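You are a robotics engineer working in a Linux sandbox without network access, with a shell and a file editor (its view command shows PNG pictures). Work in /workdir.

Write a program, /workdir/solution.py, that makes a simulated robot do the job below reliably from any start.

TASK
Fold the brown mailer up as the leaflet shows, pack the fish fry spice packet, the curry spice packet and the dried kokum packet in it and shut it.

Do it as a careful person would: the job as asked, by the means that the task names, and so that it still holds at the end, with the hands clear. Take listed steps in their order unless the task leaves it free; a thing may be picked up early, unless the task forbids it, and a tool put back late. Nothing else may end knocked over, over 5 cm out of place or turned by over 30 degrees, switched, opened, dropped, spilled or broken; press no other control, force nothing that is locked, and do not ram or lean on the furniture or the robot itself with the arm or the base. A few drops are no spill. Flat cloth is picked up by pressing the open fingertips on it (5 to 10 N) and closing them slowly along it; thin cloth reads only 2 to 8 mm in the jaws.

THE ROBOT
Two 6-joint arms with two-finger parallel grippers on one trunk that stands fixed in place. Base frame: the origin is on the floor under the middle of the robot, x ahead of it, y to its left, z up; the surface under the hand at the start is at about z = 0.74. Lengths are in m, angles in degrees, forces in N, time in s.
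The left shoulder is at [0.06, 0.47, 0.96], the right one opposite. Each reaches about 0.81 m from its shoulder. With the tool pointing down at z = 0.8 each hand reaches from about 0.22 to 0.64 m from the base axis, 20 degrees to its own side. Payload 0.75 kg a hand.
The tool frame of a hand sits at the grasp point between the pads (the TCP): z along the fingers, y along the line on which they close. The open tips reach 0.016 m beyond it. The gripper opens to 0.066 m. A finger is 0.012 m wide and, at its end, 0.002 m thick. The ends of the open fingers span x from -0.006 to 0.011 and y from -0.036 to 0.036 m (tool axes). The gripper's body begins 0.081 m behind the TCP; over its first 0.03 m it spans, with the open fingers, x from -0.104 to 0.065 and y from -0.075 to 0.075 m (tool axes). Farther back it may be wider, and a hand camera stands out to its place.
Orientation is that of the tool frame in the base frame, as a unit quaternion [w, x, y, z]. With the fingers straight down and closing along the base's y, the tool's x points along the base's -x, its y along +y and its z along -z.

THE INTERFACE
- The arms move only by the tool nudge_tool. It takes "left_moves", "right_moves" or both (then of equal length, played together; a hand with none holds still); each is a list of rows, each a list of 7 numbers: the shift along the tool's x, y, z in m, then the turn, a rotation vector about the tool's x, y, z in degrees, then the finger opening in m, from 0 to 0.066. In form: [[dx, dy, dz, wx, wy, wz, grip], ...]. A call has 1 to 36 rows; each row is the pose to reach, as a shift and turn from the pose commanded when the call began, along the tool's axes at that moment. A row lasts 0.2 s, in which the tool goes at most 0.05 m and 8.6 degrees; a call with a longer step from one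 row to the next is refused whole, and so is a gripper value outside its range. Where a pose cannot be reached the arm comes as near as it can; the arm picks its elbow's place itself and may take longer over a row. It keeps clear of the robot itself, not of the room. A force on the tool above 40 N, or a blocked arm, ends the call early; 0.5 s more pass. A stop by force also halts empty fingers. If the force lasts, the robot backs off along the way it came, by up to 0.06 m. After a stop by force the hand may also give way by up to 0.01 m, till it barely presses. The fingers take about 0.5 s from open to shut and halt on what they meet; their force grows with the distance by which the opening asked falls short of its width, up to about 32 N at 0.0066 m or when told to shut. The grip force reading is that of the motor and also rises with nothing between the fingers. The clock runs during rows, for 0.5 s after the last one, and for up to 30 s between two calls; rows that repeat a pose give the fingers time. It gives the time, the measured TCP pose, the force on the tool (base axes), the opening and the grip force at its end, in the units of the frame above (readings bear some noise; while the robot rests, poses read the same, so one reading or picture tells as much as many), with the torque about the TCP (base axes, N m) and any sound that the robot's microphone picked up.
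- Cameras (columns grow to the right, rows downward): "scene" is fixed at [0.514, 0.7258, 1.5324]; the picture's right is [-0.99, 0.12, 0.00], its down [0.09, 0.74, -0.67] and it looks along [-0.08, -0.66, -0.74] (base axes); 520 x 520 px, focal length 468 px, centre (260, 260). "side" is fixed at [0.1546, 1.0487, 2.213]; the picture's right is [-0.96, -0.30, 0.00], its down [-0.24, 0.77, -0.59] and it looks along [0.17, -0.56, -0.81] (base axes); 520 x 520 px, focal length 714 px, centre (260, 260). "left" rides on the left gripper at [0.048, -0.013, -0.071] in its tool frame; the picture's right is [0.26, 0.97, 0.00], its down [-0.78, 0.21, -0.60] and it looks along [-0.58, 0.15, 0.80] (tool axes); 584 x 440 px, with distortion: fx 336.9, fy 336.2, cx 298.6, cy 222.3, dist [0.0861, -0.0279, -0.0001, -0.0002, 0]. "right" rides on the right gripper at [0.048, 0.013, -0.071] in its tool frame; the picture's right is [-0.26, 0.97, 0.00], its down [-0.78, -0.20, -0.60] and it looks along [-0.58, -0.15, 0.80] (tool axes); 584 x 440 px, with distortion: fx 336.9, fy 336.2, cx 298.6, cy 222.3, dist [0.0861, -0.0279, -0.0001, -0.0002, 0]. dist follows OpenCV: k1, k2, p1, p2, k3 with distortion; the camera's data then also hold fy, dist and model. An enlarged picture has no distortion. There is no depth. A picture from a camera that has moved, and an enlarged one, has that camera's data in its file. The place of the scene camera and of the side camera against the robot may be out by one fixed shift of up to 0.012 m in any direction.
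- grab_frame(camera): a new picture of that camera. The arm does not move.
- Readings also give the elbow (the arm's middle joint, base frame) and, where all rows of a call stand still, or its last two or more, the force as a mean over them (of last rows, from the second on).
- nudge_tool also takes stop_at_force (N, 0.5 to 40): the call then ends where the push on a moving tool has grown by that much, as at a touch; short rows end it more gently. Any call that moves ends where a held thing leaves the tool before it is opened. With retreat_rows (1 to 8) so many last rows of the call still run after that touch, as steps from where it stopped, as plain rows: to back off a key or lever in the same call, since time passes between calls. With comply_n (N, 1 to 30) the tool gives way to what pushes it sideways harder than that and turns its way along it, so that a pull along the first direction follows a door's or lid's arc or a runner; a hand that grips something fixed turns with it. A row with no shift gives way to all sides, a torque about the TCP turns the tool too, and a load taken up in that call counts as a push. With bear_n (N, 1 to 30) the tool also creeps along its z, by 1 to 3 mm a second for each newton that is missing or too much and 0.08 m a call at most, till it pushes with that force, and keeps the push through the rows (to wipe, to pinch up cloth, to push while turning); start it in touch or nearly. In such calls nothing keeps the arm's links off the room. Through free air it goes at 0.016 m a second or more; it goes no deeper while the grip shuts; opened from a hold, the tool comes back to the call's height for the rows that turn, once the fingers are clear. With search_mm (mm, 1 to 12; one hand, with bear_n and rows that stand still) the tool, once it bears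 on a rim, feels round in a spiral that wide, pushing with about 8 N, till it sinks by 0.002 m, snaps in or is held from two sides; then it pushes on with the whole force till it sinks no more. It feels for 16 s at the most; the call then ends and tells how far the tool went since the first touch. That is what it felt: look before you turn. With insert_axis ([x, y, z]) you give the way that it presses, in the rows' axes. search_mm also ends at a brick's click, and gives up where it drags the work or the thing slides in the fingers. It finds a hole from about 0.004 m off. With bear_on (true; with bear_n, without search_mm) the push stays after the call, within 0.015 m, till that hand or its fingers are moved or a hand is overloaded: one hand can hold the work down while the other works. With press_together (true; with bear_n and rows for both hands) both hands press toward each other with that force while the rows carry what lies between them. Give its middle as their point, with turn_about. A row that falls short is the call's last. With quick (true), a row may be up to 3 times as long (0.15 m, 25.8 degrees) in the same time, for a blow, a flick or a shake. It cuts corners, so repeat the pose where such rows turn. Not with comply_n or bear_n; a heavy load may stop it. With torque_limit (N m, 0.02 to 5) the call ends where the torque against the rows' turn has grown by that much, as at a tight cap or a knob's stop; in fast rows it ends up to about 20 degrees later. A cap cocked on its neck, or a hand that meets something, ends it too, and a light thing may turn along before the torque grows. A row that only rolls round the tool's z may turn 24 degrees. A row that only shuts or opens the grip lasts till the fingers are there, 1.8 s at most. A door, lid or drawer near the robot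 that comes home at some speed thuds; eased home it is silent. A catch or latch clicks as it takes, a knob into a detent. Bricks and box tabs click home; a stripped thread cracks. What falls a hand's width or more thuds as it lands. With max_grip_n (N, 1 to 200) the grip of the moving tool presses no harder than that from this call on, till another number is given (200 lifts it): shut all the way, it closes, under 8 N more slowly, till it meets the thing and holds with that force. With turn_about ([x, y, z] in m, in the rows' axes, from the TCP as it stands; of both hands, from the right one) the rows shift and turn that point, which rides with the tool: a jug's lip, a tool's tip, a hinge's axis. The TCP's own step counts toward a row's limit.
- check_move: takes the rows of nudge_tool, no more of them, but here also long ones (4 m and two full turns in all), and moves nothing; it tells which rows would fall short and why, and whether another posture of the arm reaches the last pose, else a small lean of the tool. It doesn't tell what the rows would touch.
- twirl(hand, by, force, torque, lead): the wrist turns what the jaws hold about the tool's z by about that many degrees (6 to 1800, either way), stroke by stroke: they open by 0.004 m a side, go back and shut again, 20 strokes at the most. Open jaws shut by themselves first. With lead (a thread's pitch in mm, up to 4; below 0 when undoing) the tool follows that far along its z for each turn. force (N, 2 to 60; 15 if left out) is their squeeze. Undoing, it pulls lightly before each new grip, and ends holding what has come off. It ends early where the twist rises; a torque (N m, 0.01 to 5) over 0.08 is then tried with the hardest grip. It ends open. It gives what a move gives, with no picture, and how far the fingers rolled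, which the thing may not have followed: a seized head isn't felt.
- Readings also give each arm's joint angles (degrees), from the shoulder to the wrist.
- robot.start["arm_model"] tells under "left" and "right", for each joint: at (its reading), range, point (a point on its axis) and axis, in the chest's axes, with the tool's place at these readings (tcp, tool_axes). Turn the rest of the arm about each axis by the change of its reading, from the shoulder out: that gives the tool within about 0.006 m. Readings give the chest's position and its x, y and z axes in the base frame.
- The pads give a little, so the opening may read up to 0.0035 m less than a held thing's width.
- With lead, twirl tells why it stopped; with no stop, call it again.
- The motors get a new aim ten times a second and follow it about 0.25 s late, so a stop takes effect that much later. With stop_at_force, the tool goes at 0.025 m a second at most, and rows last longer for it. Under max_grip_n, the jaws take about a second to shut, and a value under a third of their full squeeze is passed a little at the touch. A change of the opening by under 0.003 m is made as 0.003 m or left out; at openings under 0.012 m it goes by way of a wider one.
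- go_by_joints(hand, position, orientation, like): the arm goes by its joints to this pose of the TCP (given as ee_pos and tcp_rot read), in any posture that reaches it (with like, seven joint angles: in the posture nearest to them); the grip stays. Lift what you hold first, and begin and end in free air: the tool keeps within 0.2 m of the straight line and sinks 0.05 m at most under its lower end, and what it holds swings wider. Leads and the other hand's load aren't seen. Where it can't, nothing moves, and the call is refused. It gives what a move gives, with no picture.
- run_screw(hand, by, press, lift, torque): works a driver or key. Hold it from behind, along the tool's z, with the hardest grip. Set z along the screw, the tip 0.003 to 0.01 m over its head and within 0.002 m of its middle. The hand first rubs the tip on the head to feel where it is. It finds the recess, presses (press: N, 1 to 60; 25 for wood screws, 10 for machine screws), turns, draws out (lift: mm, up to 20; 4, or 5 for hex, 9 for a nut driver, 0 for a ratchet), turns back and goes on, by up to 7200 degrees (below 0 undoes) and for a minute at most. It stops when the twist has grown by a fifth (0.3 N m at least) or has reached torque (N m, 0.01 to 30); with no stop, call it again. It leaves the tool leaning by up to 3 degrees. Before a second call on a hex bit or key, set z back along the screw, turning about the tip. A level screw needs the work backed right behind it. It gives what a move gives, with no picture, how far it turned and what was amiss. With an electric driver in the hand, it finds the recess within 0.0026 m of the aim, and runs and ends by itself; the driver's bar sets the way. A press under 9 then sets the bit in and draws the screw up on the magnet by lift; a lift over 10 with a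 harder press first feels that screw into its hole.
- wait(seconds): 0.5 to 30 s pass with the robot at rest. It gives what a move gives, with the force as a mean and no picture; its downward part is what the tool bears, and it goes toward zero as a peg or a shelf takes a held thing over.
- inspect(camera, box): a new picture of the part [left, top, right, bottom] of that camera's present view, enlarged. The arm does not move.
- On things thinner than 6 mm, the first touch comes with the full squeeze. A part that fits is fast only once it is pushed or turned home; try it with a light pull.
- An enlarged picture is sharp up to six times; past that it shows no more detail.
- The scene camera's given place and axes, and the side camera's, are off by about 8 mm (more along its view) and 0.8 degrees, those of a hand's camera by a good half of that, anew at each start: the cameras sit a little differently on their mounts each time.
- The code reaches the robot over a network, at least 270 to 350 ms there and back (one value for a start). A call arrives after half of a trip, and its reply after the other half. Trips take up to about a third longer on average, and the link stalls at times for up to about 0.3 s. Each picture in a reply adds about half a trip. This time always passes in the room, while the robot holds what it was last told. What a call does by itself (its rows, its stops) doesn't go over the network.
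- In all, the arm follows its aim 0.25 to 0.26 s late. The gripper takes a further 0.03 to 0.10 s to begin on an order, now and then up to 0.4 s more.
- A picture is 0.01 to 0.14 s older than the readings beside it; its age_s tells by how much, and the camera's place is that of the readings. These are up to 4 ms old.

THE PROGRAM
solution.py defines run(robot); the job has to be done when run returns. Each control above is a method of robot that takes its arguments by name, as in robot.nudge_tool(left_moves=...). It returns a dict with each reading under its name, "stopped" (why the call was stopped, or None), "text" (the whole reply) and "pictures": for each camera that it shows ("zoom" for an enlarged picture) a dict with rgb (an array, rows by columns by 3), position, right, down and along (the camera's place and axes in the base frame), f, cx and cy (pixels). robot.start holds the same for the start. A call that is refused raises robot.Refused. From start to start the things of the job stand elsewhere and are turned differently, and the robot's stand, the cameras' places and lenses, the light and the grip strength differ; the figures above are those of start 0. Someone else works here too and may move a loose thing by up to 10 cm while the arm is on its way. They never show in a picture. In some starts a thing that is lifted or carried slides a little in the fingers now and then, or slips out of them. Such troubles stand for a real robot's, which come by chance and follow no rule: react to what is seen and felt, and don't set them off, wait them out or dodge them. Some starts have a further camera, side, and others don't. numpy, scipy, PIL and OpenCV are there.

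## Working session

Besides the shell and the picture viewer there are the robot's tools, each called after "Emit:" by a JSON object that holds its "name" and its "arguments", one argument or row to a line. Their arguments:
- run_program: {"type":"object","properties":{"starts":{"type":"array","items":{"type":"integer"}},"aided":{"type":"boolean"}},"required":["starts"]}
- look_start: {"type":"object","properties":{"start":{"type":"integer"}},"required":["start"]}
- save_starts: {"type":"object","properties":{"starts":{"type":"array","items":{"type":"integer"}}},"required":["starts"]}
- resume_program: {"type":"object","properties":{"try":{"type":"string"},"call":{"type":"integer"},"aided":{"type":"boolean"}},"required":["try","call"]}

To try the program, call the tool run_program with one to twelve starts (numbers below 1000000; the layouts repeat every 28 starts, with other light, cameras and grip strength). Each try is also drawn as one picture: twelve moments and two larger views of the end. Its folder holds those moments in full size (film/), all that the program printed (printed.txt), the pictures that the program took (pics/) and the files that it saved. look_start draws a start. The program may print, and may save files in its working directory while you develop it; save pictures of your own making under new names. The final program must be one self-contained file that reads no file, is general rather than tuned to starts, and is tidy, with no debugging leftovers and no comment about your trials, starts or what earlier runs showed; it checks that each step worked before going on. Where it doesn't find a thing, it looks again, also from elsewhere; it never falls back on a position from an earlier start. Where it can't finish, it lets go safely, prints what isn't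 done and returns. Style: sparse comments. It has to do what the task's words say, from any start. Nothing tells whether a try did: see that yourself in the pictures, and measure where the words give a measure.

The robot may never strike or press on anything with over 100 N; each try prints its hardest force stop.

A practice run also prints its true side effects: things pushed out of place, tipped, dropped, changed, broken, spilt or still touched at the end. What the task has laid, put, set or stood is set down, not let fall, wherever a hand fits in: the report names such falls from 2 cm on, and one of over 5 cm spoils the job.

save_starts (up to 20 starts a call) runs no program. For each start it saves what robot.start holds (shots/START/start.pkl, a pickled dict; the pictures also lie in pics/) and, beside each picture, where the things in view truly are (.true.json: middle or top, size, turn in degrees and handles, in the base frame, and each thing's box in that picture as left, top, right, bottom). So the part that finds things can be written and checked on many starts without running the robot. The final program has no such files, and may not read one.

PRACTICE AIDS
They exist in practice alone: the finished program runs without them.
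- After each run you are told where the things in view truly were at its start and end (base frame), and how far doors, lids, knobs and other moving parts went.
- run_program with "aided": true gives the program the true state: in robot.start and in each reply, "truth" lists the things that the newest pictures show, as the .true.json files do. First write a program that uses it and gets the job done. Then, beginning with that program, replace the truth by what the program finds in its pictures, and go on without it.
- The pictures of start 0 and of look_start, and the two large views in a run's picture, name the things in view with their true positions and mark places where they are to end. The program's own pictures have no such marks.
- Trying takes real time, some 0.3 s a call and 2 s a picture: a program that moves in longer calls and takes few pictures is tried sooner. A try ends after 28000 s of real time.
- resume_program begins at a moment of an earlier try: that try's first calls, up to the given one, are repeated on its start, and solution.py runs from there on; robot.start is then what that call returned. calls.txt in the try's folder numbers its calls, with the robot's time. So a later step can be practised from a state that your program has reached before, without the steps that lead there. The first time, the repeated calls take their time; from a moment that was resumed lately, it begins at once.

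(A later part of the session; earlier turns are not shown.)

```bash
cd /workdir && cat src/d_packets.py && sed -n 1,400p src/m_steps.py
```

```text
# ---------------------------------------------------------------- the packets

PACKETS = {'fish fry': (1.15, 0.1), 'curry': (0.15, 1.6), 'dried kokum': (0.45, -0.6)}
PACKET = np.array([0.1, 0.056, 0.016])
CORNERS = np.array([(x, y, z) for x in (-0.5, 0.5) for y in (-0.5, 0.5) for z in (-0.5, 0.5)]) * PACKET


def packet_outlines(picture, name):
    """Outline pixels of the largest patches that have a packet's colour."""
    chroma = -np.diff(picture.logs, axis=2)
    chroma -= np.median(chroma[picture.free > 0.5], 0)
    colour = np.array(PACKETS[name])
    along, aside = (chroma @ way / (colour @ colour) for way in (colour, colour[::-1] * [1, -1]))
    bright = picture.logs.max(2) > np.percentile(picture.light, 75) - 1.6
    mask = ((along > 0.45) & (np.abs(aside) < 0.4 * along) & bright).astype(np.uint8)
    mask = cv2.medianBlur(mask, 3)
    _, labels = cv2.connectedComponents(cv2.dilate(mask, np.ones((7, 7))))
    sizes = np.bincount(labels[mask > 0], minlength=1)
    for label in np.argsort(-sizes)[:3]:
        if sizes[label] > 150:
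            hull = cv2.convexHull(cv2.findNonZero(mask * (labels == label)))
            filled = cv2.fillConvexPoly(np.zeros_like(mask), hull, 1)
            yield cv2.findContours(filled, cv2.RETR_EXTERNAL, cv2.CHAIN_APPROX_NONE)[0][0][:, 0].astype(float)


def find_packet(picture, place, axes, name, height):
    """A flat-lying packet's (x, y, z, yaw) and the share of its outline that fits."""
    best = None, 0
    for outline in packet_outlines(picture, name):
        flat = first = (outline - picture.centre) / picture.focal
        for _ in range(3):
            flat = flat + first - (picture.pixels(np.c_[flat, np.ones(len(flat))]) - picture.centre) / picture.focal
        rays = np.c_[flat, np.ones(len(flat))] @ axes.T
        if rays[:, 2].max() > -0.2:
            continue
        ground = place + rays * ((height - place[2]) / rays[:, 2:])
        middle, sides, yaw = cv2.minAreaRect(ground[:, :2].astype(np.float32))
        if not (0.035 < max(sides) < 0.16 and 0.1 < middle[0] < 0.85 and abs(middle[1]) < 0.7):
            continue

        def misses(x):
            corners = picture.pixels((x[:3] + CORNERS @ rot_z(x[3]).T - place) @ axes)
            hull = corners[cv2.convexHull(corners.astype(np.float32), returnPoints=False)[:, 0]]
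            edges = np.roll(hull, -1, 0) - hull
            lengths = np.linalg.norm(edges, axis=1)
            normals = edges[:, ::-1] * [1, -1] / lengths[:, None]
            return ((outline[:, None] - hull) * normals).sum(2).max(1) + 1, np.abs(edges).max(1).sum()

        for turn in (yaw, yaw + 90):
            x = least_squares(lambda x: np.r_[misses(x)[0], np.full(30, (x[2] - height) / 0.01)], [*middle, height, turn],
                              x_scale=[0.001, 0.001, 0.002, 1], loss='cauchy', f_scale=1.5, max_nfev=30).x
            errors, perimeter = misses(x)
            share = (np.abs(errors) < 2.5).sum() / perimeter
            if share > best[1]:
                best = x, share
    return best


# ---------------------------------------------------------------- the job

class Job:
    """Points and leans are given in the mailer's frame for the left hand, and are mirrored for the right."""

    HOME = np.array([0.33, 0.11, 2])

    def __init__(self, robot):
        self.rig = Rig(robot)
        self.left, self.right = self.rig.left, self.rig.right
        self.scene = Scene(self.rig)
        self.spots, self.packed, self.folded = {}, [], set()
        self.doubts, self.source = {}, None

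    def place(self, point, pose=None):
        x, y, yaw = self.scene.pose if pose is None else pose
        return np.array([x, y, TABLE]) + rot_z(yaw) @ point

    def local(self, point):
        return rot_z(-self.scene.pose[2]) @ (point - self.place((0, 0, 0)))

    def towards(self, arm, vector):
        return rot_z(self.scene.pose[2]) @ (np.array(vector, float) * [1, arm.side, 1])

    def at(self, arm, point, lean, grip=0.0, finger=0):
        """Pose with one fingertip, or the middle between both, at a point."""
        mirror = np.diag([1, arm.side, 1])
        axes = rot_z(self.scene.pose[2]) @ mirror @ (tool(*lean) if np.ndim(lean) == 1 else lean) @ mirror
        return self.place(mirror @ point) - axes @ (TIP + [0, arm.side * finger * grip / 2, 0]), axes, grip

    def view(self, arm, point, heading, slant, distance):
        spot = self.place(np.array(point) * [1, arm.side, 1])
        return arm.viewing(spot, self.scene.pose[2] + arm.side * heading, slant, distance)

    def look(self, arm, *view, still=False, **guesses):
        """Look at the mailer from a view or from where the hand is, and failing that from farther away."""
        if view:
            arm.travel(self.view(arm, *view))
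        if not still:
            self.scene.loosen()
        if self.scene.look(arm, **guesses):
            return
        for heading in (-60, -30, -85):
            arm.travel(self.view(arm, (0.03, 0.03, 0.04), heading, 40, 0.42))
            self.scene.loosen()
            if self.scene.look(arm, **{**guesses, 'shift': 0.2, 'turn': 60}):
                return
        raise Trouble('the mailer is not to be seen')

    def press(self, poses, force):
        """Bring hands down on what lies at their poses and keep them pressing: {arm: pose}."""
        poses = {arm: (p + UP * lowest(axes), axes, grip) for arm, (p, axes, grip) in poses.items()}
        self.rig.go({arm: [(p + UP * 0.008, *rest)] for arm, (p, *rest) in poses.items()})
        self.rig.go({arm: [pose] for arm, pose in poses.items()}, push=-UP * force, step=0.004)
        for _ in range(3):
            gaps = {arm: max(0, arm.aim[0][2] - arm.read()[0][2]) for arm in poses}
            if max(gaps.values()) < 0.002:
                return
            self.rig.go({arm: [arm.shifted(-UP * gap)] for arm, gap in gaps.items()}, push=-UP * force)

    def hold(self, arm, point, lean, *view, force=18):
        """Press on a point of the mailer with one hand, and see with the other that it is there."""
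        for _ in range(3):
            p, axes, grip = self.at(arm, point, lean)
            far = np.linalg.norm(p - arm.aim[0]) > 0.045
            if arm.push.any():
                self.leave(arm, height=0.05 if far else 0.01)
            if far:
                arm.travel((p + UP * 0.09, axes, grip))
            self.press({arm: (p, axes, grip)}, force)
            self.look(self.right if arm is self.left else self.left, *view)
            note('hold off', ((arm.read()[0] - self.at(arm, point, lean)[0]) @ rot_z(self.scene.pose[2]) * 1e3).round())  #dev
            if np.linalg.norm((self.at(arm, point, lean)[0] - arm.read()[0])[:2]) < 0.013:
                return
        raise Trouble('the mailer cannot be held down')

    def park(self, arm):
        return np.array([0.3, 0.3 * arm.side + 0.08, 0.98]), tool(-45 * arm.side), OPEN

    def leave(self, *arms, height=0.1):
        self.rig.go({arm: [(arm.read()[0] + UP * z, *arm.aim[1:]) for z in (0, 0.004, height)] for arm in arms})

    def slide(self, goal, left_pins, right_pins):
        """Pin flat parts of the mailer with both hands and move it to goal (x, y, yaw)."""
        start = self.scene.pose
        steps = np.linspace(start, start + 1.1 * (goal - start), 5)
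        paths = {}
        for arm, pins in ((self.left, left_pins), (self.right, right_pins)):
            for pin in pins:
                path = [arm.pointing(self.place([*pin, 2 * HALF], step)) for step in steps]
                if all(p[0] > 0.25 and arm.solve(p, axes) is not None for p, axes, _ in path):
                    paths[arm] = path
                    break
            else:
                raise Trouble('the mailer is out of reach')
        self.rig.travel({arm: (path[0][0] + UP * 0.09, *path[0][1:]) for arm, path in paths.items()})
        self.press({arm: path[0] for arm, path in paths.items()}, 9)
        moves = {arm: (arm.sent, []) for arm in paths}
        heights = {arm: arm.read()[0][2] - path[0][0][2] - lowest(path[0][1]) for arm, path in paths.items()}
        for i in range(5):
            for arm, path in paths.items():
                p, axes, grip = path[i]
                way = (path[max(i, 1)][0] - path[max(i, 1) - 1][0]) * [1, 1, 0]
                moves[arm][1].extend(arm.rows([(p + UP * (heights[arm] + lowest(axes)), axes, grip)], step=0.01,
                                              push=9 * (0.55 * way / (np.linalg.norm(way) + 0.002) - UP), dwell=0.2))
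            count = max(len(rows) for _, rows in moves.values())
            for _, rows in moves.values():
                rows.extend(rows[-1:] * (count - len(rows)))
        self.rig.play(moves)
        self.leave(*paths)
        self.scene.expect_pose(goal, 0.005 + 0.15 * np.linalg.norm((goal - start)[:2]), 2 + 0.15 * abs(goal - start)[2])

    def near(self, goal, slack=1):
        return np.abs((self.scene.pose - goal) / [0.012, 0.01, 4]).max() < slack

    def bring(self, goal, left_pins=((0, 0.225),), right_pins=((0, -0.215),), slack=1):
        """Slide the mailer, with its side flaps still flat, until it is near goal."""
        for _ in range(4):
            if self.near(goal, slack):
                return
            self.slide(goal, left_pins, right_pins)
            self.look(self.left, (0.05, 0.04, 0.03), -55, 45, 0.32)
            slack = 1.2
        if not self.near(goal, 2):
            raise Trouble('the mailer does not slide into place')

    def pry(self, edge, length, angle):
        """Slide an open left fingertip along the table against a flat flap's edge and lift that by friction."""
        arm, way = self.left, self.towards(self.left, (0, -1, 0))
        p, axes, _ = self.at(arm, (*edge, 0), (-90, 7, -90), OPEN, 1)
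        goal = self.place((*edge, 0))

        def pose(ahead, height):
            return p + way * ahead + UP * height, axes, OPEN

        arm.travel(pose(-0.011, 0.07))
        arm.go(pose(-0.011, 0.02), pose(-0.009, 0.008), step=0.015)
        arm.go(pose(-0.007, 0), push=-UP * 4, step=0.003)
        floor = min(0.001, (arm.tip(1) - goal)[2])
        L = []; rec = lambda: L.append('%.1f/%.1f' % tuple((arm.tip(1) - goal) @ np.column_stack([way, UP]) * 1e3)); rec()  #dev
        arm.go(pose(0, floor), push=way * 8 - UP * 3.5, step=0.002, dwell=0.2)
        rec()  #dev
        ahead, start, rows = np.clip((arm.tip(1) - goal) @ way, 0, 0.004), arm.sent, []
        for a in np.radians(np.r_[0, 4, 9:angle:8, angle]):
            rows += arm.rows([pose(ahead + length * (1 - np.cos(a)), floor + length * np.sin(a))],
                             push=7 * (way * np.cos(a) - UP * np.sin(a)))
        self.rig.play({arm: (start, rows)})
        rec(); self.mark('pried ' + ' '.join(L))  #dev
        arm.go(arm.shifted(-way * 0.004 + UP * 0.002), arm.shifted(-way * 0.025 + UP * 0.02))

    def lift_flap(self, creases, edge, length, angle):
        """Pry a flap on the left up until its creases stay bent."""
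        view = (*edge, 0), -45, 45, 0.22
        for _ in range(4):
            self.pry(edge, length, angle)
            self.look(self.left, *view, **{name: (0, 24 / len(creases)) for name in creases})
            if sum(self.scene.angles[name] for name in creases) > 15:
                return
        raise Trouble('a flap stays flat on the table')

    def find(self):
        self.scene.expect_pose((0.35, 0.18, 0), 0.1, 30)
        self.right.jump(self.park(self.right))
        self.left.jump(self.view(self.left, (0.04, 0, 0), -35, 25, 0.42))
        self.look(self.left, shift=0.2, turn=60)
        self.look(self.left, (0.05, 0, 0), -80, 50, 0.3, still=True)
        self.look(self.left, (0.08, 0.03, 0), 0, 40, 0.26, still=True)
        self.left.travel(self.view(self.left, (0.05, 0, 0), -60, 45, 0.4))
        yaw = self.scene.pose[2]
        self.look(self.right, (0.03, 0.05, 0), yaw - 90, 55, 0.3, still=True)
        self.look(self.right, (0.03, 0.08, 0), yaw - 35, 45, 0.27, still=True)

    def by_flap(self, name, point, skew, roll=-90, **angles):
        """Pose of the left hand that pinches a flap on the left, for these crease angles."""
        axes, shift = frames(angles)[name]
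        return self.at(self.left, axes @ [*point, 0] + shift, axes @ tool(skew - 90, 90, roll))

    def by_wing(self, *stations):
        return [self.by_flap('lwing', (0.18, 0.12), -max(0, back + lid - 30) / 2, back=back, lid=lid, lwing=wing)
                for back, lid, wing in stations]

    def lead(self, there, dwell, back):
        """Pinch a flap on the left at the first pose, lead it there, pause, and let it go on the way back."""
        arm, (p, axes, _) = self.left, there[0]
        away = self.towards(arm, (0, 0.045, 0))
        arm.travel((p + away + UP * 0.04, axes, 0.036))
        arm.go((p + away, axes, 0.036), (p, axes, 0.036), step=0.015)
        arm.go((p, axes, 0.0), dwell=0.4)
        self.mark('pinched %.1f' % (arm.width() * 1e3))  #dev
        if 0.001 < arm.width() < 0.006:
            arm.go(*there[1:], step=0.02, dwell=dwell)
            self.mark('farthest w %.1f' % (arm.width() * 1e3))  #dev
            arm.go(*back, step=0.02)
        arm.go(arm.shifted(grip=0.036))
        arm.go(arm.shifted(self.towards(arm, (0, 0.07, 0.03))))

    def raise_back(self):
        """Lift the back wall by the lid's left wing, far enough for the lid to clear what stands behind it."""
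        self.bring(np.array([np.clip(self.scene.pose[0] - 0.02, 0.295, 0.34), 0.25, 0]),
                   [(0.175, 0.12), (0.09, 0.12), (0, 0.14)], [(0, -0.215), (0, -0.14), (0.088, -0.12), (0, -0.07)])
        self.left.travel(self.view(self.left, (0.08, 0.05, 0), -50, 35, 0.32))
        if self.scene.angles['lwing'] < 18:
            self.hold(self.right, (0.09, 0.12, 0.003), (-58, 42, 0))
            self.lift_flap(['lwing'], (0.182, 0.1555), 0.0631, 54)
        self.hold(self.right, (max(-0.01, 0.305 - self.scene.pose[0]), 0.05, 0.003), (-50, 42, 0))
        self.lead(self.by_wing((self.scene.angles['back'], 0, 45), (22, 7, 40), (45, 7, 30), (70, 3, 20), (100, -10, 10)), 2,
                  self.by_wing((70, -5, 15), (50, -3, 20)))
        self.leave(self.right)
        self.scene.expect(8, lid=-3, lwing=10)
        self.look(self.left, (0.06, 0.03, 0.04), -60, 50, 0.32, back=(0, 25, 45))

    def set_back(self):
        """Bend the back wall well past upright, so that it stays up."""
        self.bring(np.array([0.39, 0.25, -6]))
        self.hold(self.right, (-0.028, 0.06, 0.003), (-62, 45, 0))
        back, lid = self.scene.angles['back'], self.scene.angles['lid']
        stations = [(75, -5, 15), (92, -12, 10), (112, -30, 5), (132, -48, 0), (158, -68, -10)]
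        self.lead(self.by_wing((back, lid, 22 if back < 55 else 5), *(s for s in stations if s[0] > back + 25)),
                  8, self.by_wing((135, -58, -10), (110, -48, -10), (84, -35, -5)))
        self.leave(self.right, height=0.04)
        self.scene.expect(10, lwing=0, rwing=-5, lbe=-15, rbe=-15)
        self.look(self.left, (0.04, 0.03, 0.05), -60, 55, 0.32, back=(42, 65, 80), lid=(-3, -22, -30))

    def back_wall(self):
        self.doubts = dict(back=(0, 25, 45, 77), lid=(0, 0, -3, -30))
        for attempt in range(7):
            if self.folded or self.scene.angles['back'] > (72 if attempt < 4 else 66):
                return
            if self.scene.angles['back'] < 22:
                self.raise_back()
            else:
                self.set_back()
        raise Trouble('the back wall does not stay up')

    def pushing(self, arm, angles, name, edge, depth, lean, grip, finger, aside=0):
        """Pose in which a finger's flank bears on a panel's free edge, or its tip on the panel's outer face."""
        axes, shift = frames(angles)[name]
        heading, tilt = lean
        flank = tool(heading, tilt + (5 if finger > 0 else -20))[:, 2]
        way = flank if flank @ axes[:, 2] < 0 else axes @ rot_z(heading)[:, 0]
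        tip = axes @ [*edge, -HALF] + shift + depth * way - 0.003 * (finger < 0) * tool(heading, tilt + 90)[:, 2]
        return self.at(arm, tip, rot(np.radians(aside) * rot_z(heading)[:, 0]) @ tool(heading, tilt, -90), grip, finger)

    def lift_front(self):
        """Lift the front wall by its left ear, far enough for a finger to get under it."""
        def by_ear(*stations):
            return [self.by_flap('lfe', (-0.092, 0.123), 0.6 * front, front=front, lfe=ear) for front, ear in stations]

        self.hold(self.right, (0.018, 0.068, 0.003), (-76, 46, 0), (-0.06, 0.1, 0), -60, 40, 0.26)
        if self.scene.angles['lfe'] < 20:
            self.lift_flap(['lfe'], (-0.085, 0.148), 0.048, 66)
        self.lead(by_ear((self.scene.angles['front'], 50), (25, 50), (50, 45), (68, 35)), 1, by_ear((45, 30), (32, 28)))
        self.scene.expect(8, lfe=25)
        self.look(self.left, (-0.06, 0.03, 0.02), -70, 45, 0.26, front=(0, 22))

    def sweep_front(self):
        """Push the front wall well past upright, so that it stays up."""
        arm = self.left
        self.hold(self.right, (0.024, 0.089, 0.003), (-76, 45, 0))
        angles = np.r_[self.scene.angles['front']:140:12, 146]
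        path = [self.pushing(arm, {'front': a}, 'front', (-0.125, -0.026), min(0.014, 0.0735 * np.radians(a) - 0.005),
                             (0, np.interp(a, (50, 135), (6, 28))), np.interp(a, (70, 120), (OPEN, 0.03)), 1) for a in angles]
        path = [(p, axes @ rot_z(180), grip) for p, axes, grip in path]
        clear = self.towards(arm, (-0.008, 0, 0))
        arm.travel((path[0][0] + clear + UP * 0.06, *path[0][1:]))
        arm.go((path[0][0] + clear, *path[0][1:]), step=0.02)
        arm.go(*path, step=0.015, dwell=6)
        self.mark('front held')  #dev
        back = path[max(0, np.searchsorted(angles, 66) - 1):][::-1]
        arm.go(*back, (back[-1][0] + clear + UP * 0.07, *back[-1][1:]), step=0.02)
        self.scene.expect(15, lfe=5, rfe=-5)
        self.look(arm, (-0.01, 0.03, 0.04), -70, 50, 0.3, front=(15, 40, 60, 80))

    def front_wall(self):
        self.doubts = dict(front=(0, 20, 50, 78))
        for attempt in range(7):
            if self.folded or self.scene.angles['front'] > (70 if attempt < 3 else 60):
                break
            self.bring(np.array([0.385, 0.247, -4]), slack=3)
            if self.scene.angles['front'] < 11:
                self.lift_front()
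            else:
                self.sweep_front()
        else:
            raise Trouble('the front wall does not stay up')
        if self.right.push.any():
            self.leave(self.right, height=0.002)
            self.right.go(self.right.shifted(self.towards(self.right, (0, 0.09, 0.06))))
        zoom(self)  #dev

    def hold_front(self):
        """Keep the front wall upright and the mailer down with the right hand."""
        arm, lean = self.right, (-90, 45, 0)
        self.look(self.left, (0, 0.07, 0.03), -80, 50, 0.27)
        p, axes, grip = self.at(arm, on(self.scene.angles, 'front', -0.107, 0.065), lean, 0.05)
        arm.travel((p - 0.05 * axes[:, 2], axes, grip))
        arm.go((p, axes, grip))
        pose = self.at(arm, (-0.0515, 0.065, 0.056), lean)
        arm.go(pose, step=0.004, dwell=0.6)
        self.mark('front pinched %.1f' % (arm.width() * 1e3))  #dev
        if not 0.001 < arm.width() < 0.006:
            raise Trouble('the front wall is not in the grip')
        arm.go(pose, push=-UP * 10)
        self.scene.expect(3, front=88)
        self.scene.expect_pose()
        self.look(self.left)

    def fold_in(self, arm, crease, axes, finger, radii):
        """Push a side flap round its crease with one finger and pinch it flat; tell whether both layers were felt."""
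        def pose(inside, outside, grip, finger):
            return self.at(arm, crease + axes @ [inside, outside, 0], axes @ tool(-90, 50, 0), grip, finger)

        def station(angle, radius, gap):
            c, s = np.cos(np.radians(angle)), np.sin(np.radians(angle))
            inside = radius * s - 0.004 * c
            return pose(finger * inside, radius * c + 0.004 * s, max(0, inside + gap), finger)

        path = [station(a, np.interp(a, (45, 110), radii), 0.014) for a in (-45, -10, 20, 45, 70, 90, 110)]
        path.append(station(135, radii[1] - 0.005, 0.008))
        out = self.towards(arm, (0, 0.05, 0.02))
        arm.travel((path[0][0] + out, *path[0][1:]))
        arm.go(*path, step=0.012)
        arm.go(pose(finger * 0.0015, -0.016, 0.0, 0), step=0.006, dwell=1)
        self.mark('flap pinched %.1f' % (arm.width() * 1e3))  #dev
        double = 0.0035 < arm.width() < 0.008
        arm.go(*path[:4:-1], (path[5][0] + out, *path[5][1:]), step=0.012)
        self.mark('flap free')  #dev
        return double

    def fold_ears(self, arm, *view):
        for end, name in ((1, arm.name[0] + 'be'), (-1, arm.name[0] + 'fe')):
            self.doubts = {name: (-10, 40, 90)}
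            for _ in range(3):
                if name in self.folded:
                    break
                if self.fold_in(arm, np.array([end * 0.0515, 0.1, 0.014]), np.eye(3), -end, (0.03, 0.03)):
                    self.folded.add(name)
                    self.scene.expect(2, **{name: 94})
                else:
                    self.look(arm, *view, **self.doubts)
            if name not in self.folded:
                raise Trouble(f'an ear on the {arm.name} does not fold in')

    def left_ears(self):
        self.fold_ears(self.left, (0, 0.09, 0.03), -80, 40, 0.25)

    def rolling(self, arm, stations, depth=0.024):
        """Poses that lead an inner wall through stations (outer wall, knee, tilt, opening)."""
        return [self.pushing(arm, {'lout': out, 'ltop': knee / 4, 'lin': knee * 3 / 4}, 'lin', (-0.018, 0.2555), depth,
                             (-90, tilt), grip, -1, 6) for out, knee, tilt, grip in stations]

    def astride(self, arm, y, z, grip=0.0, finger=0):
        return self.at(arm, (-0.018, y, z), rot_y(-6) @ tool(-90, 0, -90), grip, finger)

    def roll_over(self, arm, *stations):
        """Roll a side wall over its ears, ending with the fingers astride it."""
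        path = self.rolling(arm, [*stations, (70, 65, 15, 0.05), (85, 80, 5, OPEN), (90, 100, 0, OPEN),
                                  (90, 120, 0, 0.056), (90, 140, 0, 0.044), (90, 160, 0, 0.028)])
        start = path[0][0] + self.towards(arm, (0, 0.012, 0.002))
        arm.travel((start + UP * 0.06, *path[0][1:]))
        arm.go((start, *path[0][1:]))
        arm.go(*path, step=0.012)
        self.mark('rolled')  #dev

    def fork(self, arm, upper, lower, height):
        """Pose with one fingertip on a side wall's top and the other against its inner wall."""
        across = np.array([0.042, upper - lower, 0.022])
        width = np.linalg.norm(across)
        y = across / width
        z = rot(y * np.radians(25)) @ np.cross(y, [0, -1, 0])
        z /= np.linalg.norm(z)
        return self.at(arm, (0.034, upper, height), np.column_stack([np.cross(y, z), y, z]), width, 1)

    def drag_home(self, arm):
        """Pinch a rolled wall low down, then push its inner wall outward and drag it down with one fingertip."""
        arm.go(self.astride(arm, 0.1, 0.03, 0.04), self.astride(arm, 0.1, 0.013, 0.04), step=0.008)
        arm.go(self.astride(arm, 0.1, 0.014), dwell=0.6)
        self.m(arm, 'pinched')  #dev
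        offset = np.clip((arm.read()[0] - arm.aim[0]) @ self.towards(arm, (0, 1, 0)), -0.003, 0.003)
        arm.go(self.astride(arm, 0.0955 + offset, 0.02, 0.02, -1), step=0.003)
        arm.go(self.astride(arm, 0.099 + offset, 0.02, 0.02, -1), push=self.towards(arm, (0, 3, 0)), step=0.001)
        self.m(arm, 'pushed')  #dev
        arm.go(self.astride(arm, 0.099 + offset, 0.012, 0.02, -1), push=self.towards(arm, (0, 3, -4)), step=0.001)
        self.m(arm, 'dragged')  #dev
        arm.go(self.astride(arm, 0.09 + offset, 0.014, 0.02, -1), self.astride(arm, 0.09, 0.03, 0.02, -1),
               self.astride(arm, 0.09, 0.06, 0.05, -1), step=0.012)
        return offset

    def press_home(self, arm, upper, offset):
        """Press a rolled wall's top down while the other finger holds its inner wall closed."""
        def push(outward, down):
            return self.towards(arm, (0, outward, -down))

        hover = self.fork(arm, upper + offset, 0.091 + offset, 0.089)
        arm.go(hover, push=push(3.5, 0), step=0.012)
        self.m(arm, 'hover')  #dev
        arm.go(self.fork(arm, upper + offset, 0.091 + offset, 0.081), push=push(4, 4), step=0.002)
        self.m(arm, 'landed')  #dev
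```

```bash
cd /workdir && sed -n 400,790p src/m_steps.py
```

```text
        self.m(arm, 'landed')  #dev
        for lower in (0.0925 + offset, 0.0955 + offset):
            arm.go(self.fork(arm, 0.1 + offset, lower, 0.08), push=push(4, 5), step=0.001, turn=2)
            self.m(arm, 'closed')  #dev
            arm.go(self.fork(arm, 0.1 + offset, lower, 0.075), push=push(7, 24), step=0.0008, dwell=0.4)
            self.m(arm, 'pressed')  #dev
            if self.rig.clicks or arm.tip(1)[2] < TABLE + 0.07:
                break
        arm.go(hover, step=0.004)
        arm.go(self.astride(arm, 0.09, 0.06, 0.05, -1), step=0.012)

    def m(self, arm, t):  #dev
        R = rot_z(-self.scene.pose[2]); o = self.place([0, 0, 0])  #dev
        self.mark('%s up %s low %s F %s click %d' % (t, (R @ (arm.tip(1) - o) * 1e3).round(1), (R @ (arm.tip(-1) - o) * 1e3).round(1), arm.force().round(), self.rig.clicks))  #dev

    def latch(self, arm):
        """Work a rolled wall's tab into its slot, until it clicks."""
        self.rig.clicks = 0
        for upper in (0.103, 0.105, 0.101):
            offset = self.drag_home(arm)
            if not self.rig.clicks:
                self.press_home(arm, upper, offset)
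            if self.rig.clicks:
                name = arm.name[0]
                self.scene.expect(0.5, **{name + 'out': 90, name + 'top': 82, name + 'in': 97.5, name + 'fe': 89.5, name + 'be': 89.5})
                self.scene.expect(1, front=89, back=88.5)
                return
        raise Trouble(f'the {arm.name} side wall does not latch')

    def left_side(self):
        arm = self.left
        self.doubts = dict(lout=(0, 0, 25, 50), ltop=(0, 3, 10, 25), lin=(0, 25, 35, 70))
        self.look(arm, (0, 0.17, 0), -80, 35, 0.27)
        if self.scene.angles['ltop'] + self.scene.angles['lin'] < 15:
            self.lift_flap(['ltop', 'lin'], (-0.026, 0.2555), 0.0757, 70)
        self.roll_over(arm, (0, 26, 30, 0), (0, 40, 30, 0), (0, 55, 30, 0), (25, 60, 30, 0), (50, 60, 25, 0.02))

    def left_latch(self):
        self.latch(self.left)
        self.left.go(self.left.shifted(UP * 0.04), self.left.shifted(self.towards(self.left, (0, 0.04, 0.06))))
        self.right.go(self.right.shifted(grip=0.03))
        self.right.go(self.right.shifted(-0.09 * self.right.aim[1][:, 2]))

    def take_wall(self):
        """Take the mailer by its finished left wall."""
        arm = self.left
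        self.look(arm, (0, 0, 0.03), -70, 35, 0.3)
        arm.travel(self.astride(arm, 0.1, 0.11, 0.036))
        arm.go(self.astride(arm, 0.1, 0.04, 0.036), step=0.015)
        arm.go(self.astride(arm, 0.1, 0.04), dwell=0.4)
        self.mark('wall held %.1f' % (arm.width() * 1e3))  #dev
        if not 0.005 < arm.width() < 0.013:
            raise Trouble('the left wall is not in the grip')
        self.held = arm.read()[0] - arm.aim[0]
        self.carry(self.scene.pose)

    def carry(self, goal, tip=0):
        """Move the mailer by its left wall to goal, and stand it there or tip it on its left edge."""
        arm, start, edge = self.left, self.scene.pose, np.array([0, 0.1045, 0])
        turn = rot([-np.radians(tip), 0, 0])
        point = edge + turn @ ([-0.018, 0.1, 0.04] - edge) + UP * self.held[2]
        path = []
        for pose in np.linspace(start, goal, 4)[1:]:
            self.scene.expect_pose(pose)
            path.append(self.at(arm, point, turn @ rot_y(-6) @ tool(-90, 0, -90)))
        if tip or np.any(goal != start):
            arm.go(*[(p + UP * 0.002, *rest) for p, *rest in path], step=0.015, turn=3, dwell=0.2)
        if not tip:
            arm.go(path[-1], push=-UP * 8, step=0.002)
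        self.mark('carried')  #dev

    def put_home(self):
        """Bring the mailer, by its left wall, to where both hands reach it well."""
        if not self.near(self.HOME, 2):
            self.right.travel(self.park(self.right))
            if not self.left.push.any():
                self.take_wall()
            self.carry(self.HOME)
            self.left.go(self.left.shifted(grip=0.036))
            self.leave(self.left, height=0.07)
            self.look(self.left, (0, -0.04, 0.04), -80, 40, 0.3)

    def raise_right(self):
        """Tip the mailer so that a finger gets under its right flap, and bend that up."""
        arm = self.right

        def under(y, z):
            return self.at(arm, (-0.018, y, z), tool(-90, 42, -90))

        self.look(arm, (0, 0.13, 0.02), -80, 55, 0.27)
        self.carry(self.scene.pose, 12)
        arm.travel(under(0.28, 0.08))
        arm.go(under(0.265, 0.024), under(0.232, 0.022), under(0.228, 0.046), step=0.012)
        self.mark('under')  #dev
        self.carry(self.scene.pose)
        path = self.rolling(arm, [(30, 14, 42, 0), (45, 25, 42, 0), (60, 45, 42, 0)], 0.03)
        arm.go(*path, step=0.012, dwell=0.6)
        self.mark('raised')  #dev
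        arm.go(*path[1::-1], under(0.27, 0.08), step=0.02)
        self.scene.expect(8, rtop=2, rin=15)
        self.look(arm, (0, 0.14, 0.04), -40, 50, 0.28, rout=(0, 30))

    def right_ears(self):
        if self.scene.angles['rout'] < 10:
            self.take_wall()
            self.carry(np.array([0.36, 0.25, -4]))
            self.look(self.right, (0, 0.09, 0.03), -70, 55, 0.25)
            self.fold_ears(self.right, (0, 0.09, 0.03), -70, 55, 0.25)

    def right_flap(self):
        self.doubts = dict(rout=(0, 30, 50), rtop=(0, 3, 25), rin=(0, 15, 70))
        for _ in range(3):
            if self.scene.angles['rout'] < 10:
                self.raise_right()
        if self.scene.angles['rout'] < 10:
            raise Trouble('the right flap stays flat on the table')

    def hold_wall(self, arm, *view):
        self.hold(arm, (-0.012, 0.093, 0.072), (-75, 55, 0), *view, force=12)

    def right_side(self):
        self.put_home()
        self.hold_wall(self.left, (0, 0.1, 0.04), -40, 45, 0.28)
        now = self.scene.angles
        self.roll_over(self.right, (now['rout'], now['rtop'] + now['rin'], 30, 0), (45, 45, 28, 0), (55, 58, 22, 0.02))

    def right_latch(self):
        self.latch(self.right)
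        self.leave(self.left, self.right, height=0.07)
        zoom(self)  #dev

    def glance(self, point, *view):
        """Look at a part of the table with the right hand and note the packets there."""
        self.right.travel(self.right.viewing(np.array(point), *view))
        self.scene.snap(self.right)
        fits = {name: self.scene.packet(name, TABLE + 0.012) for name in PACKETS if name not in self.packed}
        self.spots.update({name: spot for name, (spot, share) in fits.items()
                           if share > (0.7 if name in self.spots else 0.45)})
        note('glance', *['%s %.2f %s' % (k[:4], s, '' if x is None else terr(k, x)) for k, (x, s) in fits.items()])  #dev
        return fits

    def handling(self, spot):
        """Heading, tilt and pose for taking a packet, and the pose for laying it in; None where it is out of reach.

        The fingers do not fit down to the mailer's floor, so a low packet is held near one end and set on the other.
        """
        arm, floor = self.right, 2 * HALF + PACKET[2] * len(self.packed)
        options = []
        for heading, end, lean, extra in product((spot[3], spot[3] + 180), (1, -1), (14, 18, 22, 26, 30), (0, 0.008, 0.016)):
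            height = max(0.038, floor + 0.0065) + extra
            pitch = np.degrees(np.arcsin((height - floor - 0.0065) / 0.078))
            tilt, along = lean - end * pitch, end * (0.028 if pitch > 1 else 0.01)
            tips = (spot[:3] + rot_z(heading) @ [along, 0, -0.001], self.place((0, along, height)))
            take, lay = ((tip - axes @ TIP, axes, 0.0)
                         for tip, axes in zip(tips, (tool(heading, tilt), tool(self.scene.pose[2] + 90, lean))))
            joints = [arm.solve(p + UP * z, axes) for p, axes, _ in (take, lay) for z in (0, 0.1)]
            if (all(q is not None and q[2] > 28 and q[4] > 18 for q in joints) and tilt < 42
                    and take[0][0] - 0.11 * take[1][0, 2] > 0.255):
                cost = abs(tilt) + lean + 3000 * extra + 0.1 * abs(joints[0][5] - joints[2][5])
                options.append((cost, heading, tilt, take, lay))
        return min(options, key=lambda option: option[0])[1:] if options else None

    def locate(self, name):
        """Find a packet, and measure it from close by with the hand turned as for taking it."""
        for overview in ((0.47, -0.24), (0.36, -0.2), (0.5, -0.4), (0.56, -0.1), (0.33, -0.42), (0.4, 0.05)):
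            if name not in self.spots:
                self.glance((*overview, TABLE), 30, 27, 0.42)
            for _ in range(3):
                if name not in self.spots:
                    break
                guess = self.spots.pop(name)
                heading, tilt = (self.handling(guess) or (30, 20))[:2]
                spot, share = self.glance(guess[:3], heading, tilt + 27, 0.23)[name]
                if share > 0.75 and np.linalg.norm(spot[:2] - guess[:2]) < 0.03:
                    return self.spots.pop(name)
        raise Trouble(f'the {name} packet is not to be seen')

    def pull(self, spot):
        """Drag a packet towards the right shoulder with a fingertip."""
        arm = self.right
        way = (arm.shoulder - spot[:3]) * [1, 1, 0]
        way /= np.linalg.norm(way)
        pose = arm.pointing(spot[:3] + UP * PACKET[2] / 2)
        arm.travel((pose[0] + UP * 0.06, *pose[1:]))
        self.press({arm: pose}, 5)
        arm.go(arm.shifted(way * 0.075), push=2.5 * way - 5 * UP, step=0.008)
        self.leave(arm)

    def take(self, pose):
        """Grasp a packet and lift it; tell whether it is held."""
        arm, (p, axes, _) = self.right, pose
        arm.travel((p - axes[:, 2] * 0.05, axes, OPEN))
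        arm.go((p - axes[:, 2] * 0.018, axes, OPEN), step=0.015, dwell=0.2)
        arm.settle()
        arm.go((p, axes, OPEN), step=0.005)
        self.mark('down %s' % ((arm.read()[0] - pose[0]) @ axes * 1e3).round(1))  #dev
        if arm.read()[0][2] < p[2] + 0.005:
            arm.grip(0, 18)
        self.mark('gripped %.1f' % (arm.width() * 1e3))  #dev
        if not self.holding():
            arm.grip(OPEN)
        arm.go(arm.shifted(UP * 0.02), arm.shifted(UP * 0.065), step=0.02)
        return self.holding()

    def holding(self):
        return 0.048 < self.right.width() < 0.061

    def lay(self, pose):
        """Carry the held packet in from the right, past the lid, and set it down in the mailer."""
        arm, (p, axes, _) = self.right, pose
        above = p + UP * (TABLE + 0.13 - (p + axes @ TIP)[2])
        beside = above + self.towards(arm, (-0.01, 0.22, 0))
        arm.go(*arm.route((beside, axes, 0.0)), (above, axes, 0.0), step=0.045, turn=8.4)
        if self.holding():
            arm.go((p + UP * 0.03, axes, 0.0), step=0.02)
            arm.settle()
            arm.go((p, axes, 0.0), step=0.006)
            self.mark('laid %s w %.1f' % (((arm.read()[0] - pose[0]) * 1e3).round(1), arm.width() * 1e3))  #dev
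        arm.grip(0.061)
        arm.go((above, axes, 0.061), step=0.02)

    def inside(self, name):
        """Look into the mailer and tell whether the packet lies there."""
        self.look(self.right, (0, 0, 0.03), -80, 35, 0.27)
        spot, share = self.scene.packet(name, TABLE + 0.011 + PACKET[2] * len(self.packed))
        note('inside', name, share, '' if spot is None else terr(name, spot), tpack(name))  #dev
        return share > 0.3 and np.all(np.abs(self.local(spot[:3])) < [0.04, 0.07, 0.065])

    def pack(self):
        arm = self.right
        self.doubts, self.spots = {}, {}
        self.rig.travel({self.left: self.view(self.left, (0, 0.1, 0.03), -80, 50, 0.36),
                         arm: self.view(arm, (0, 0, 0.03), -80, 35, 0.27)})
        self.look(arm)
        self.put_home()
        waiting, postponed = [name for name in PACKETS if name not in self.packed], set()
        for _ in range(10):
            name = waiting[0]
            arm.travel(self.view(arm, (0, 0.2, 0.03), -60, 30, 0.3))
            spot = self.locate(name)
            plan = self.handling(spot)
            x, y, _ = self.local(spot[:3])
            if plan is None or -0.13 < x < 0.2 and y > -0.17:
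                if name in postponed or len(waiting) == 1:
                    self.pull(spot)
                else:
                    postponed.add(name)
                    waiting.append(waiting.pop(0))
                continue
            self.source = plan[2]
            if self.take(plan[2]):
                self.lay(plan[3])
            self.source = None
            if self.inside(name):
                self.packed.append(waiting.pop(0))
            if not waiting:
                zoom(self)  #dev
                return
        raise Trouble(f'the {waiting[0]} packet is not in the mailer')

    def fold_tuck(self):
        """Bend the tuck flap in, and leave the lid upright."""
        def by_tuck(*stations):
            return [self.by_flap('tuck', (0.264, 0.066), 0, 90, back=89, lid=lid, tuck=tuck) for lid, tuck in stations]

        self.doubts = dict(lid=(-30, 3, 25, 50, 90), tuck=(0, 70, 70, 65, 88))
        self.put_home()
        for _ in range(4):
            lid, tuck = self.scene.angles['lid'], self.scene.angles['tuck']
            if tuck > 55 and -8 < lid < 15:
                return
            if not self.right.push.any():
                self.hold_wall(self.right, (0.08, 0.03, 0.13), -45, 65, 0.3)
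                lid, tuck = self.scene.angles['lid'], self.scene.angles['tuck']
            if self.folded & {'lwing', 'rwing'}:
                self.lead(by_tuck((lid, tuck), (lid / 2, 75), (-2, 80)), 2, by_tuck((3, 70)))
            else:
                self.lead(by_tuck((lid, tuck), (lid + 10, max(tuck, 30)), (-8, max(tuck, 60)), (4, 95), (16, 130)), 3,
                          by_tuck((8, 100), (3, 75)))
            self.scene.expect(8, **{name: -5 for name in ('lwing', 'rwing') if name not in self.folded})
            self.look(self.left, (0.04, 0.03, 0.12), -55, 70, 0.3, lid=(lid, 3, 3, 3), tuck=(tuck, 45, 90, 72))
        raise Trouble('the tuck flap does not stay bent')

    def fold_wing(self, arm, other):
        name, view = arm.name[0] + 'wing', ((0.04, 0.05, 0.11), -55, 70, 0.28)
        self.doubts = {name: (0, 30, 70)}
        if name not in self.folded and not other.push.any():
            self.hold_wall(other, *view)
        for _ in range(3):
            if name in self.folded:
                break
            now = self.scene.angles
            lid = max(now['lid'] + 4, 3)
            crease = on({**now, 'lid': lid}, 'lid', 0.172, 0.0924)
            if self.fold_in(arm, crease, rot_y(90 - now['back'] - lid), -1, (0.052, 0.036)):
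                self.folded.add(name)
                self.scene.expect(2, **{name: 94, 'lid': lid - 4})
            else:
                self.scene.expect(8, lid=lid)
                self.look(arm, *view, **self.doubts)
        if name not in self.folded:
            raise Trouble(f'the {arm.name} wing does not fold in')
        if other.push.any():
            self.leave(other, height=0.03)

    def left_wing(self):
        self.fold_wing(self.left, self.right)

    def right_wing(self):
        self.fold_wing(self.right, self.left)
        self.right.travel(self.park(self.right))
        zoom(self)  #dev

    def ridge(self, lid, tuck, on_lid, on_tuck, gap=0.0):
        """Pose of the left hand with one fingertip on the lid's outer face and the other on the tuck flap's."""
        angles = {'back': 89, 'lid': lid, 'tuck': tuck}
        a, b = (on(angles, name, 0.224 + x, 0.02, -0.003 - gap) for name, x in (('lid', -on_lid), ('tuck', on_tuck)))
        lean = rot_y(-np.degrees(np.arctan2(a[2] - b[2], a[0] - b[0]))) @ tool(-90, np.interp(lid, (0, 40), (35, 8)), 0)
        return self.at(self.left, a, lean, min(OPEN, np.linalg.norm(a - b)), 1)

    def on_lid(self, lid, back, turn):
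        return self.at(self.left, on({'back': 89, 'lid': lid}, 'lid', 0.224 - back, 0.02, -0.004),
                       rot_y(turn) @ tool(-90, 8, 0), OPEN, 1)

    def shut(self):
        self.doubts = dict(lid=(3, 25, 50, 90), tuck=(70, 70, 65, 88))
        arm = self.left
        self.look(arm, (0.02, 0.05, 0.11), -65, 65, 0.28)
        lid, tuck = self.scene.angles['lid'], self.scene.angles['tuck']
        p, axes, grip = self.ridge(lid, tuck, 0.02, 0.035, 0.007)
        arm.travel((p - 0.06 * axes[:, 2] + UP * 0.03, axes, grip))
        arm.go((p - 0.03 * axes[:, 2], axes, grip), (p, axes, grip), step=0.015)
        self.mark('astride')  #dev
        arm.go(*(self.ridge(*station) for station in ((15, tuck, 0.025, 0.036), (28, 95, 0.032, 0.038), (38, 116, 0.036, 0.038))),
               step=0.008, turn=5)
        self.mark('tuck in')  #dev
        for station in ((50, 116, 0.036, 0.038), (66, 111, 0.036, 0.035)):
            arm.go(self.ridge(*station), push=-UP * 2.5, step=0.005)
            self.mark((station, (arm.read()[0] - arm.aim[0]).round(3)))  #dev
        for station in ((73, 0.036, -12), (82, 0.036, 0), (91, 0.036, 8)):
            arm.go(self.on_lid(*station), push=-UP * 3, step=0.006, turn=4)
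            self.mark((station, (arm.read()[0] - arm.aim[0]).round(3)))  #dev
        arm.go(arm.aim, push=-UP * 10, dwell=2)
        self.mark('pressed %d' % self.rig.clicks)  #dev
        self.leave(arm)
        self.mark('left')  #dev
        self.scene.expect(5, lwing=92, rwing=92)
        self.look(arm, (0, 0.03, 0.07), -55, 55, 0.28, lid=(30, 50, 75, 90), tuck=(70, 60, 95, 90))
        zoom(self)  #dev
        if self.scene.angles['lid'] < 85:
            raise Trouble('the lid does not stay shut')

    def withdraw(self):
        """Put back a packet that is still held, let go of the mailer and take both hands away."""
        if self.source and self.holding():
            p, axes, _ = self.source
            self.leave(self.right, height=max(0.005, TABLE + 0.15 - self.right.read()[0][2]))
            self.right.go(*self.right.route((p + UP * 0.06, axes, 0.0)), (p, axes, 0.0), step=0.02)
            self.right.grip(OPEN)
        self.source = None
        for arm in (self.left, self.right):
            p, axes = arm.read()
            grip = min(OPEN, arm.width() + 0.02 * (arm.width() > 0.001))
            arm.go((p, axes, grip), dwell=0.4)
            if p[2] < TABLE + 0.2:
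                back = p - 0.04 * axes[:, 2] + UP * 0.01
                arm.go((p + UP * 0.003, axes, grip), (back, axes, grip), (back + UP * 0.06, axes, grip), step=0.02)
        for arm in (self.left, self.right):
            arm.travel(self.park(arm))

    def take_stock(self):
        self.withdraw()
        self.look(self.left, (0.04, 0.03, 0.05), -60, 50, 0.34, **self.doubts)

    TASKS = {
        'find the mailer': (find,),
        'fold up the front, back and left walls': (back_wall, front_wall, hold_front, left_ears, left_side, left_latch),
        'fold up the right wall': (right_ears, right_flap, right_side, right_latch),
        'pack the packets': (pack,),
        'shut the lid': (fold_tuck, left_wing, right_wing, shut),
    }
```

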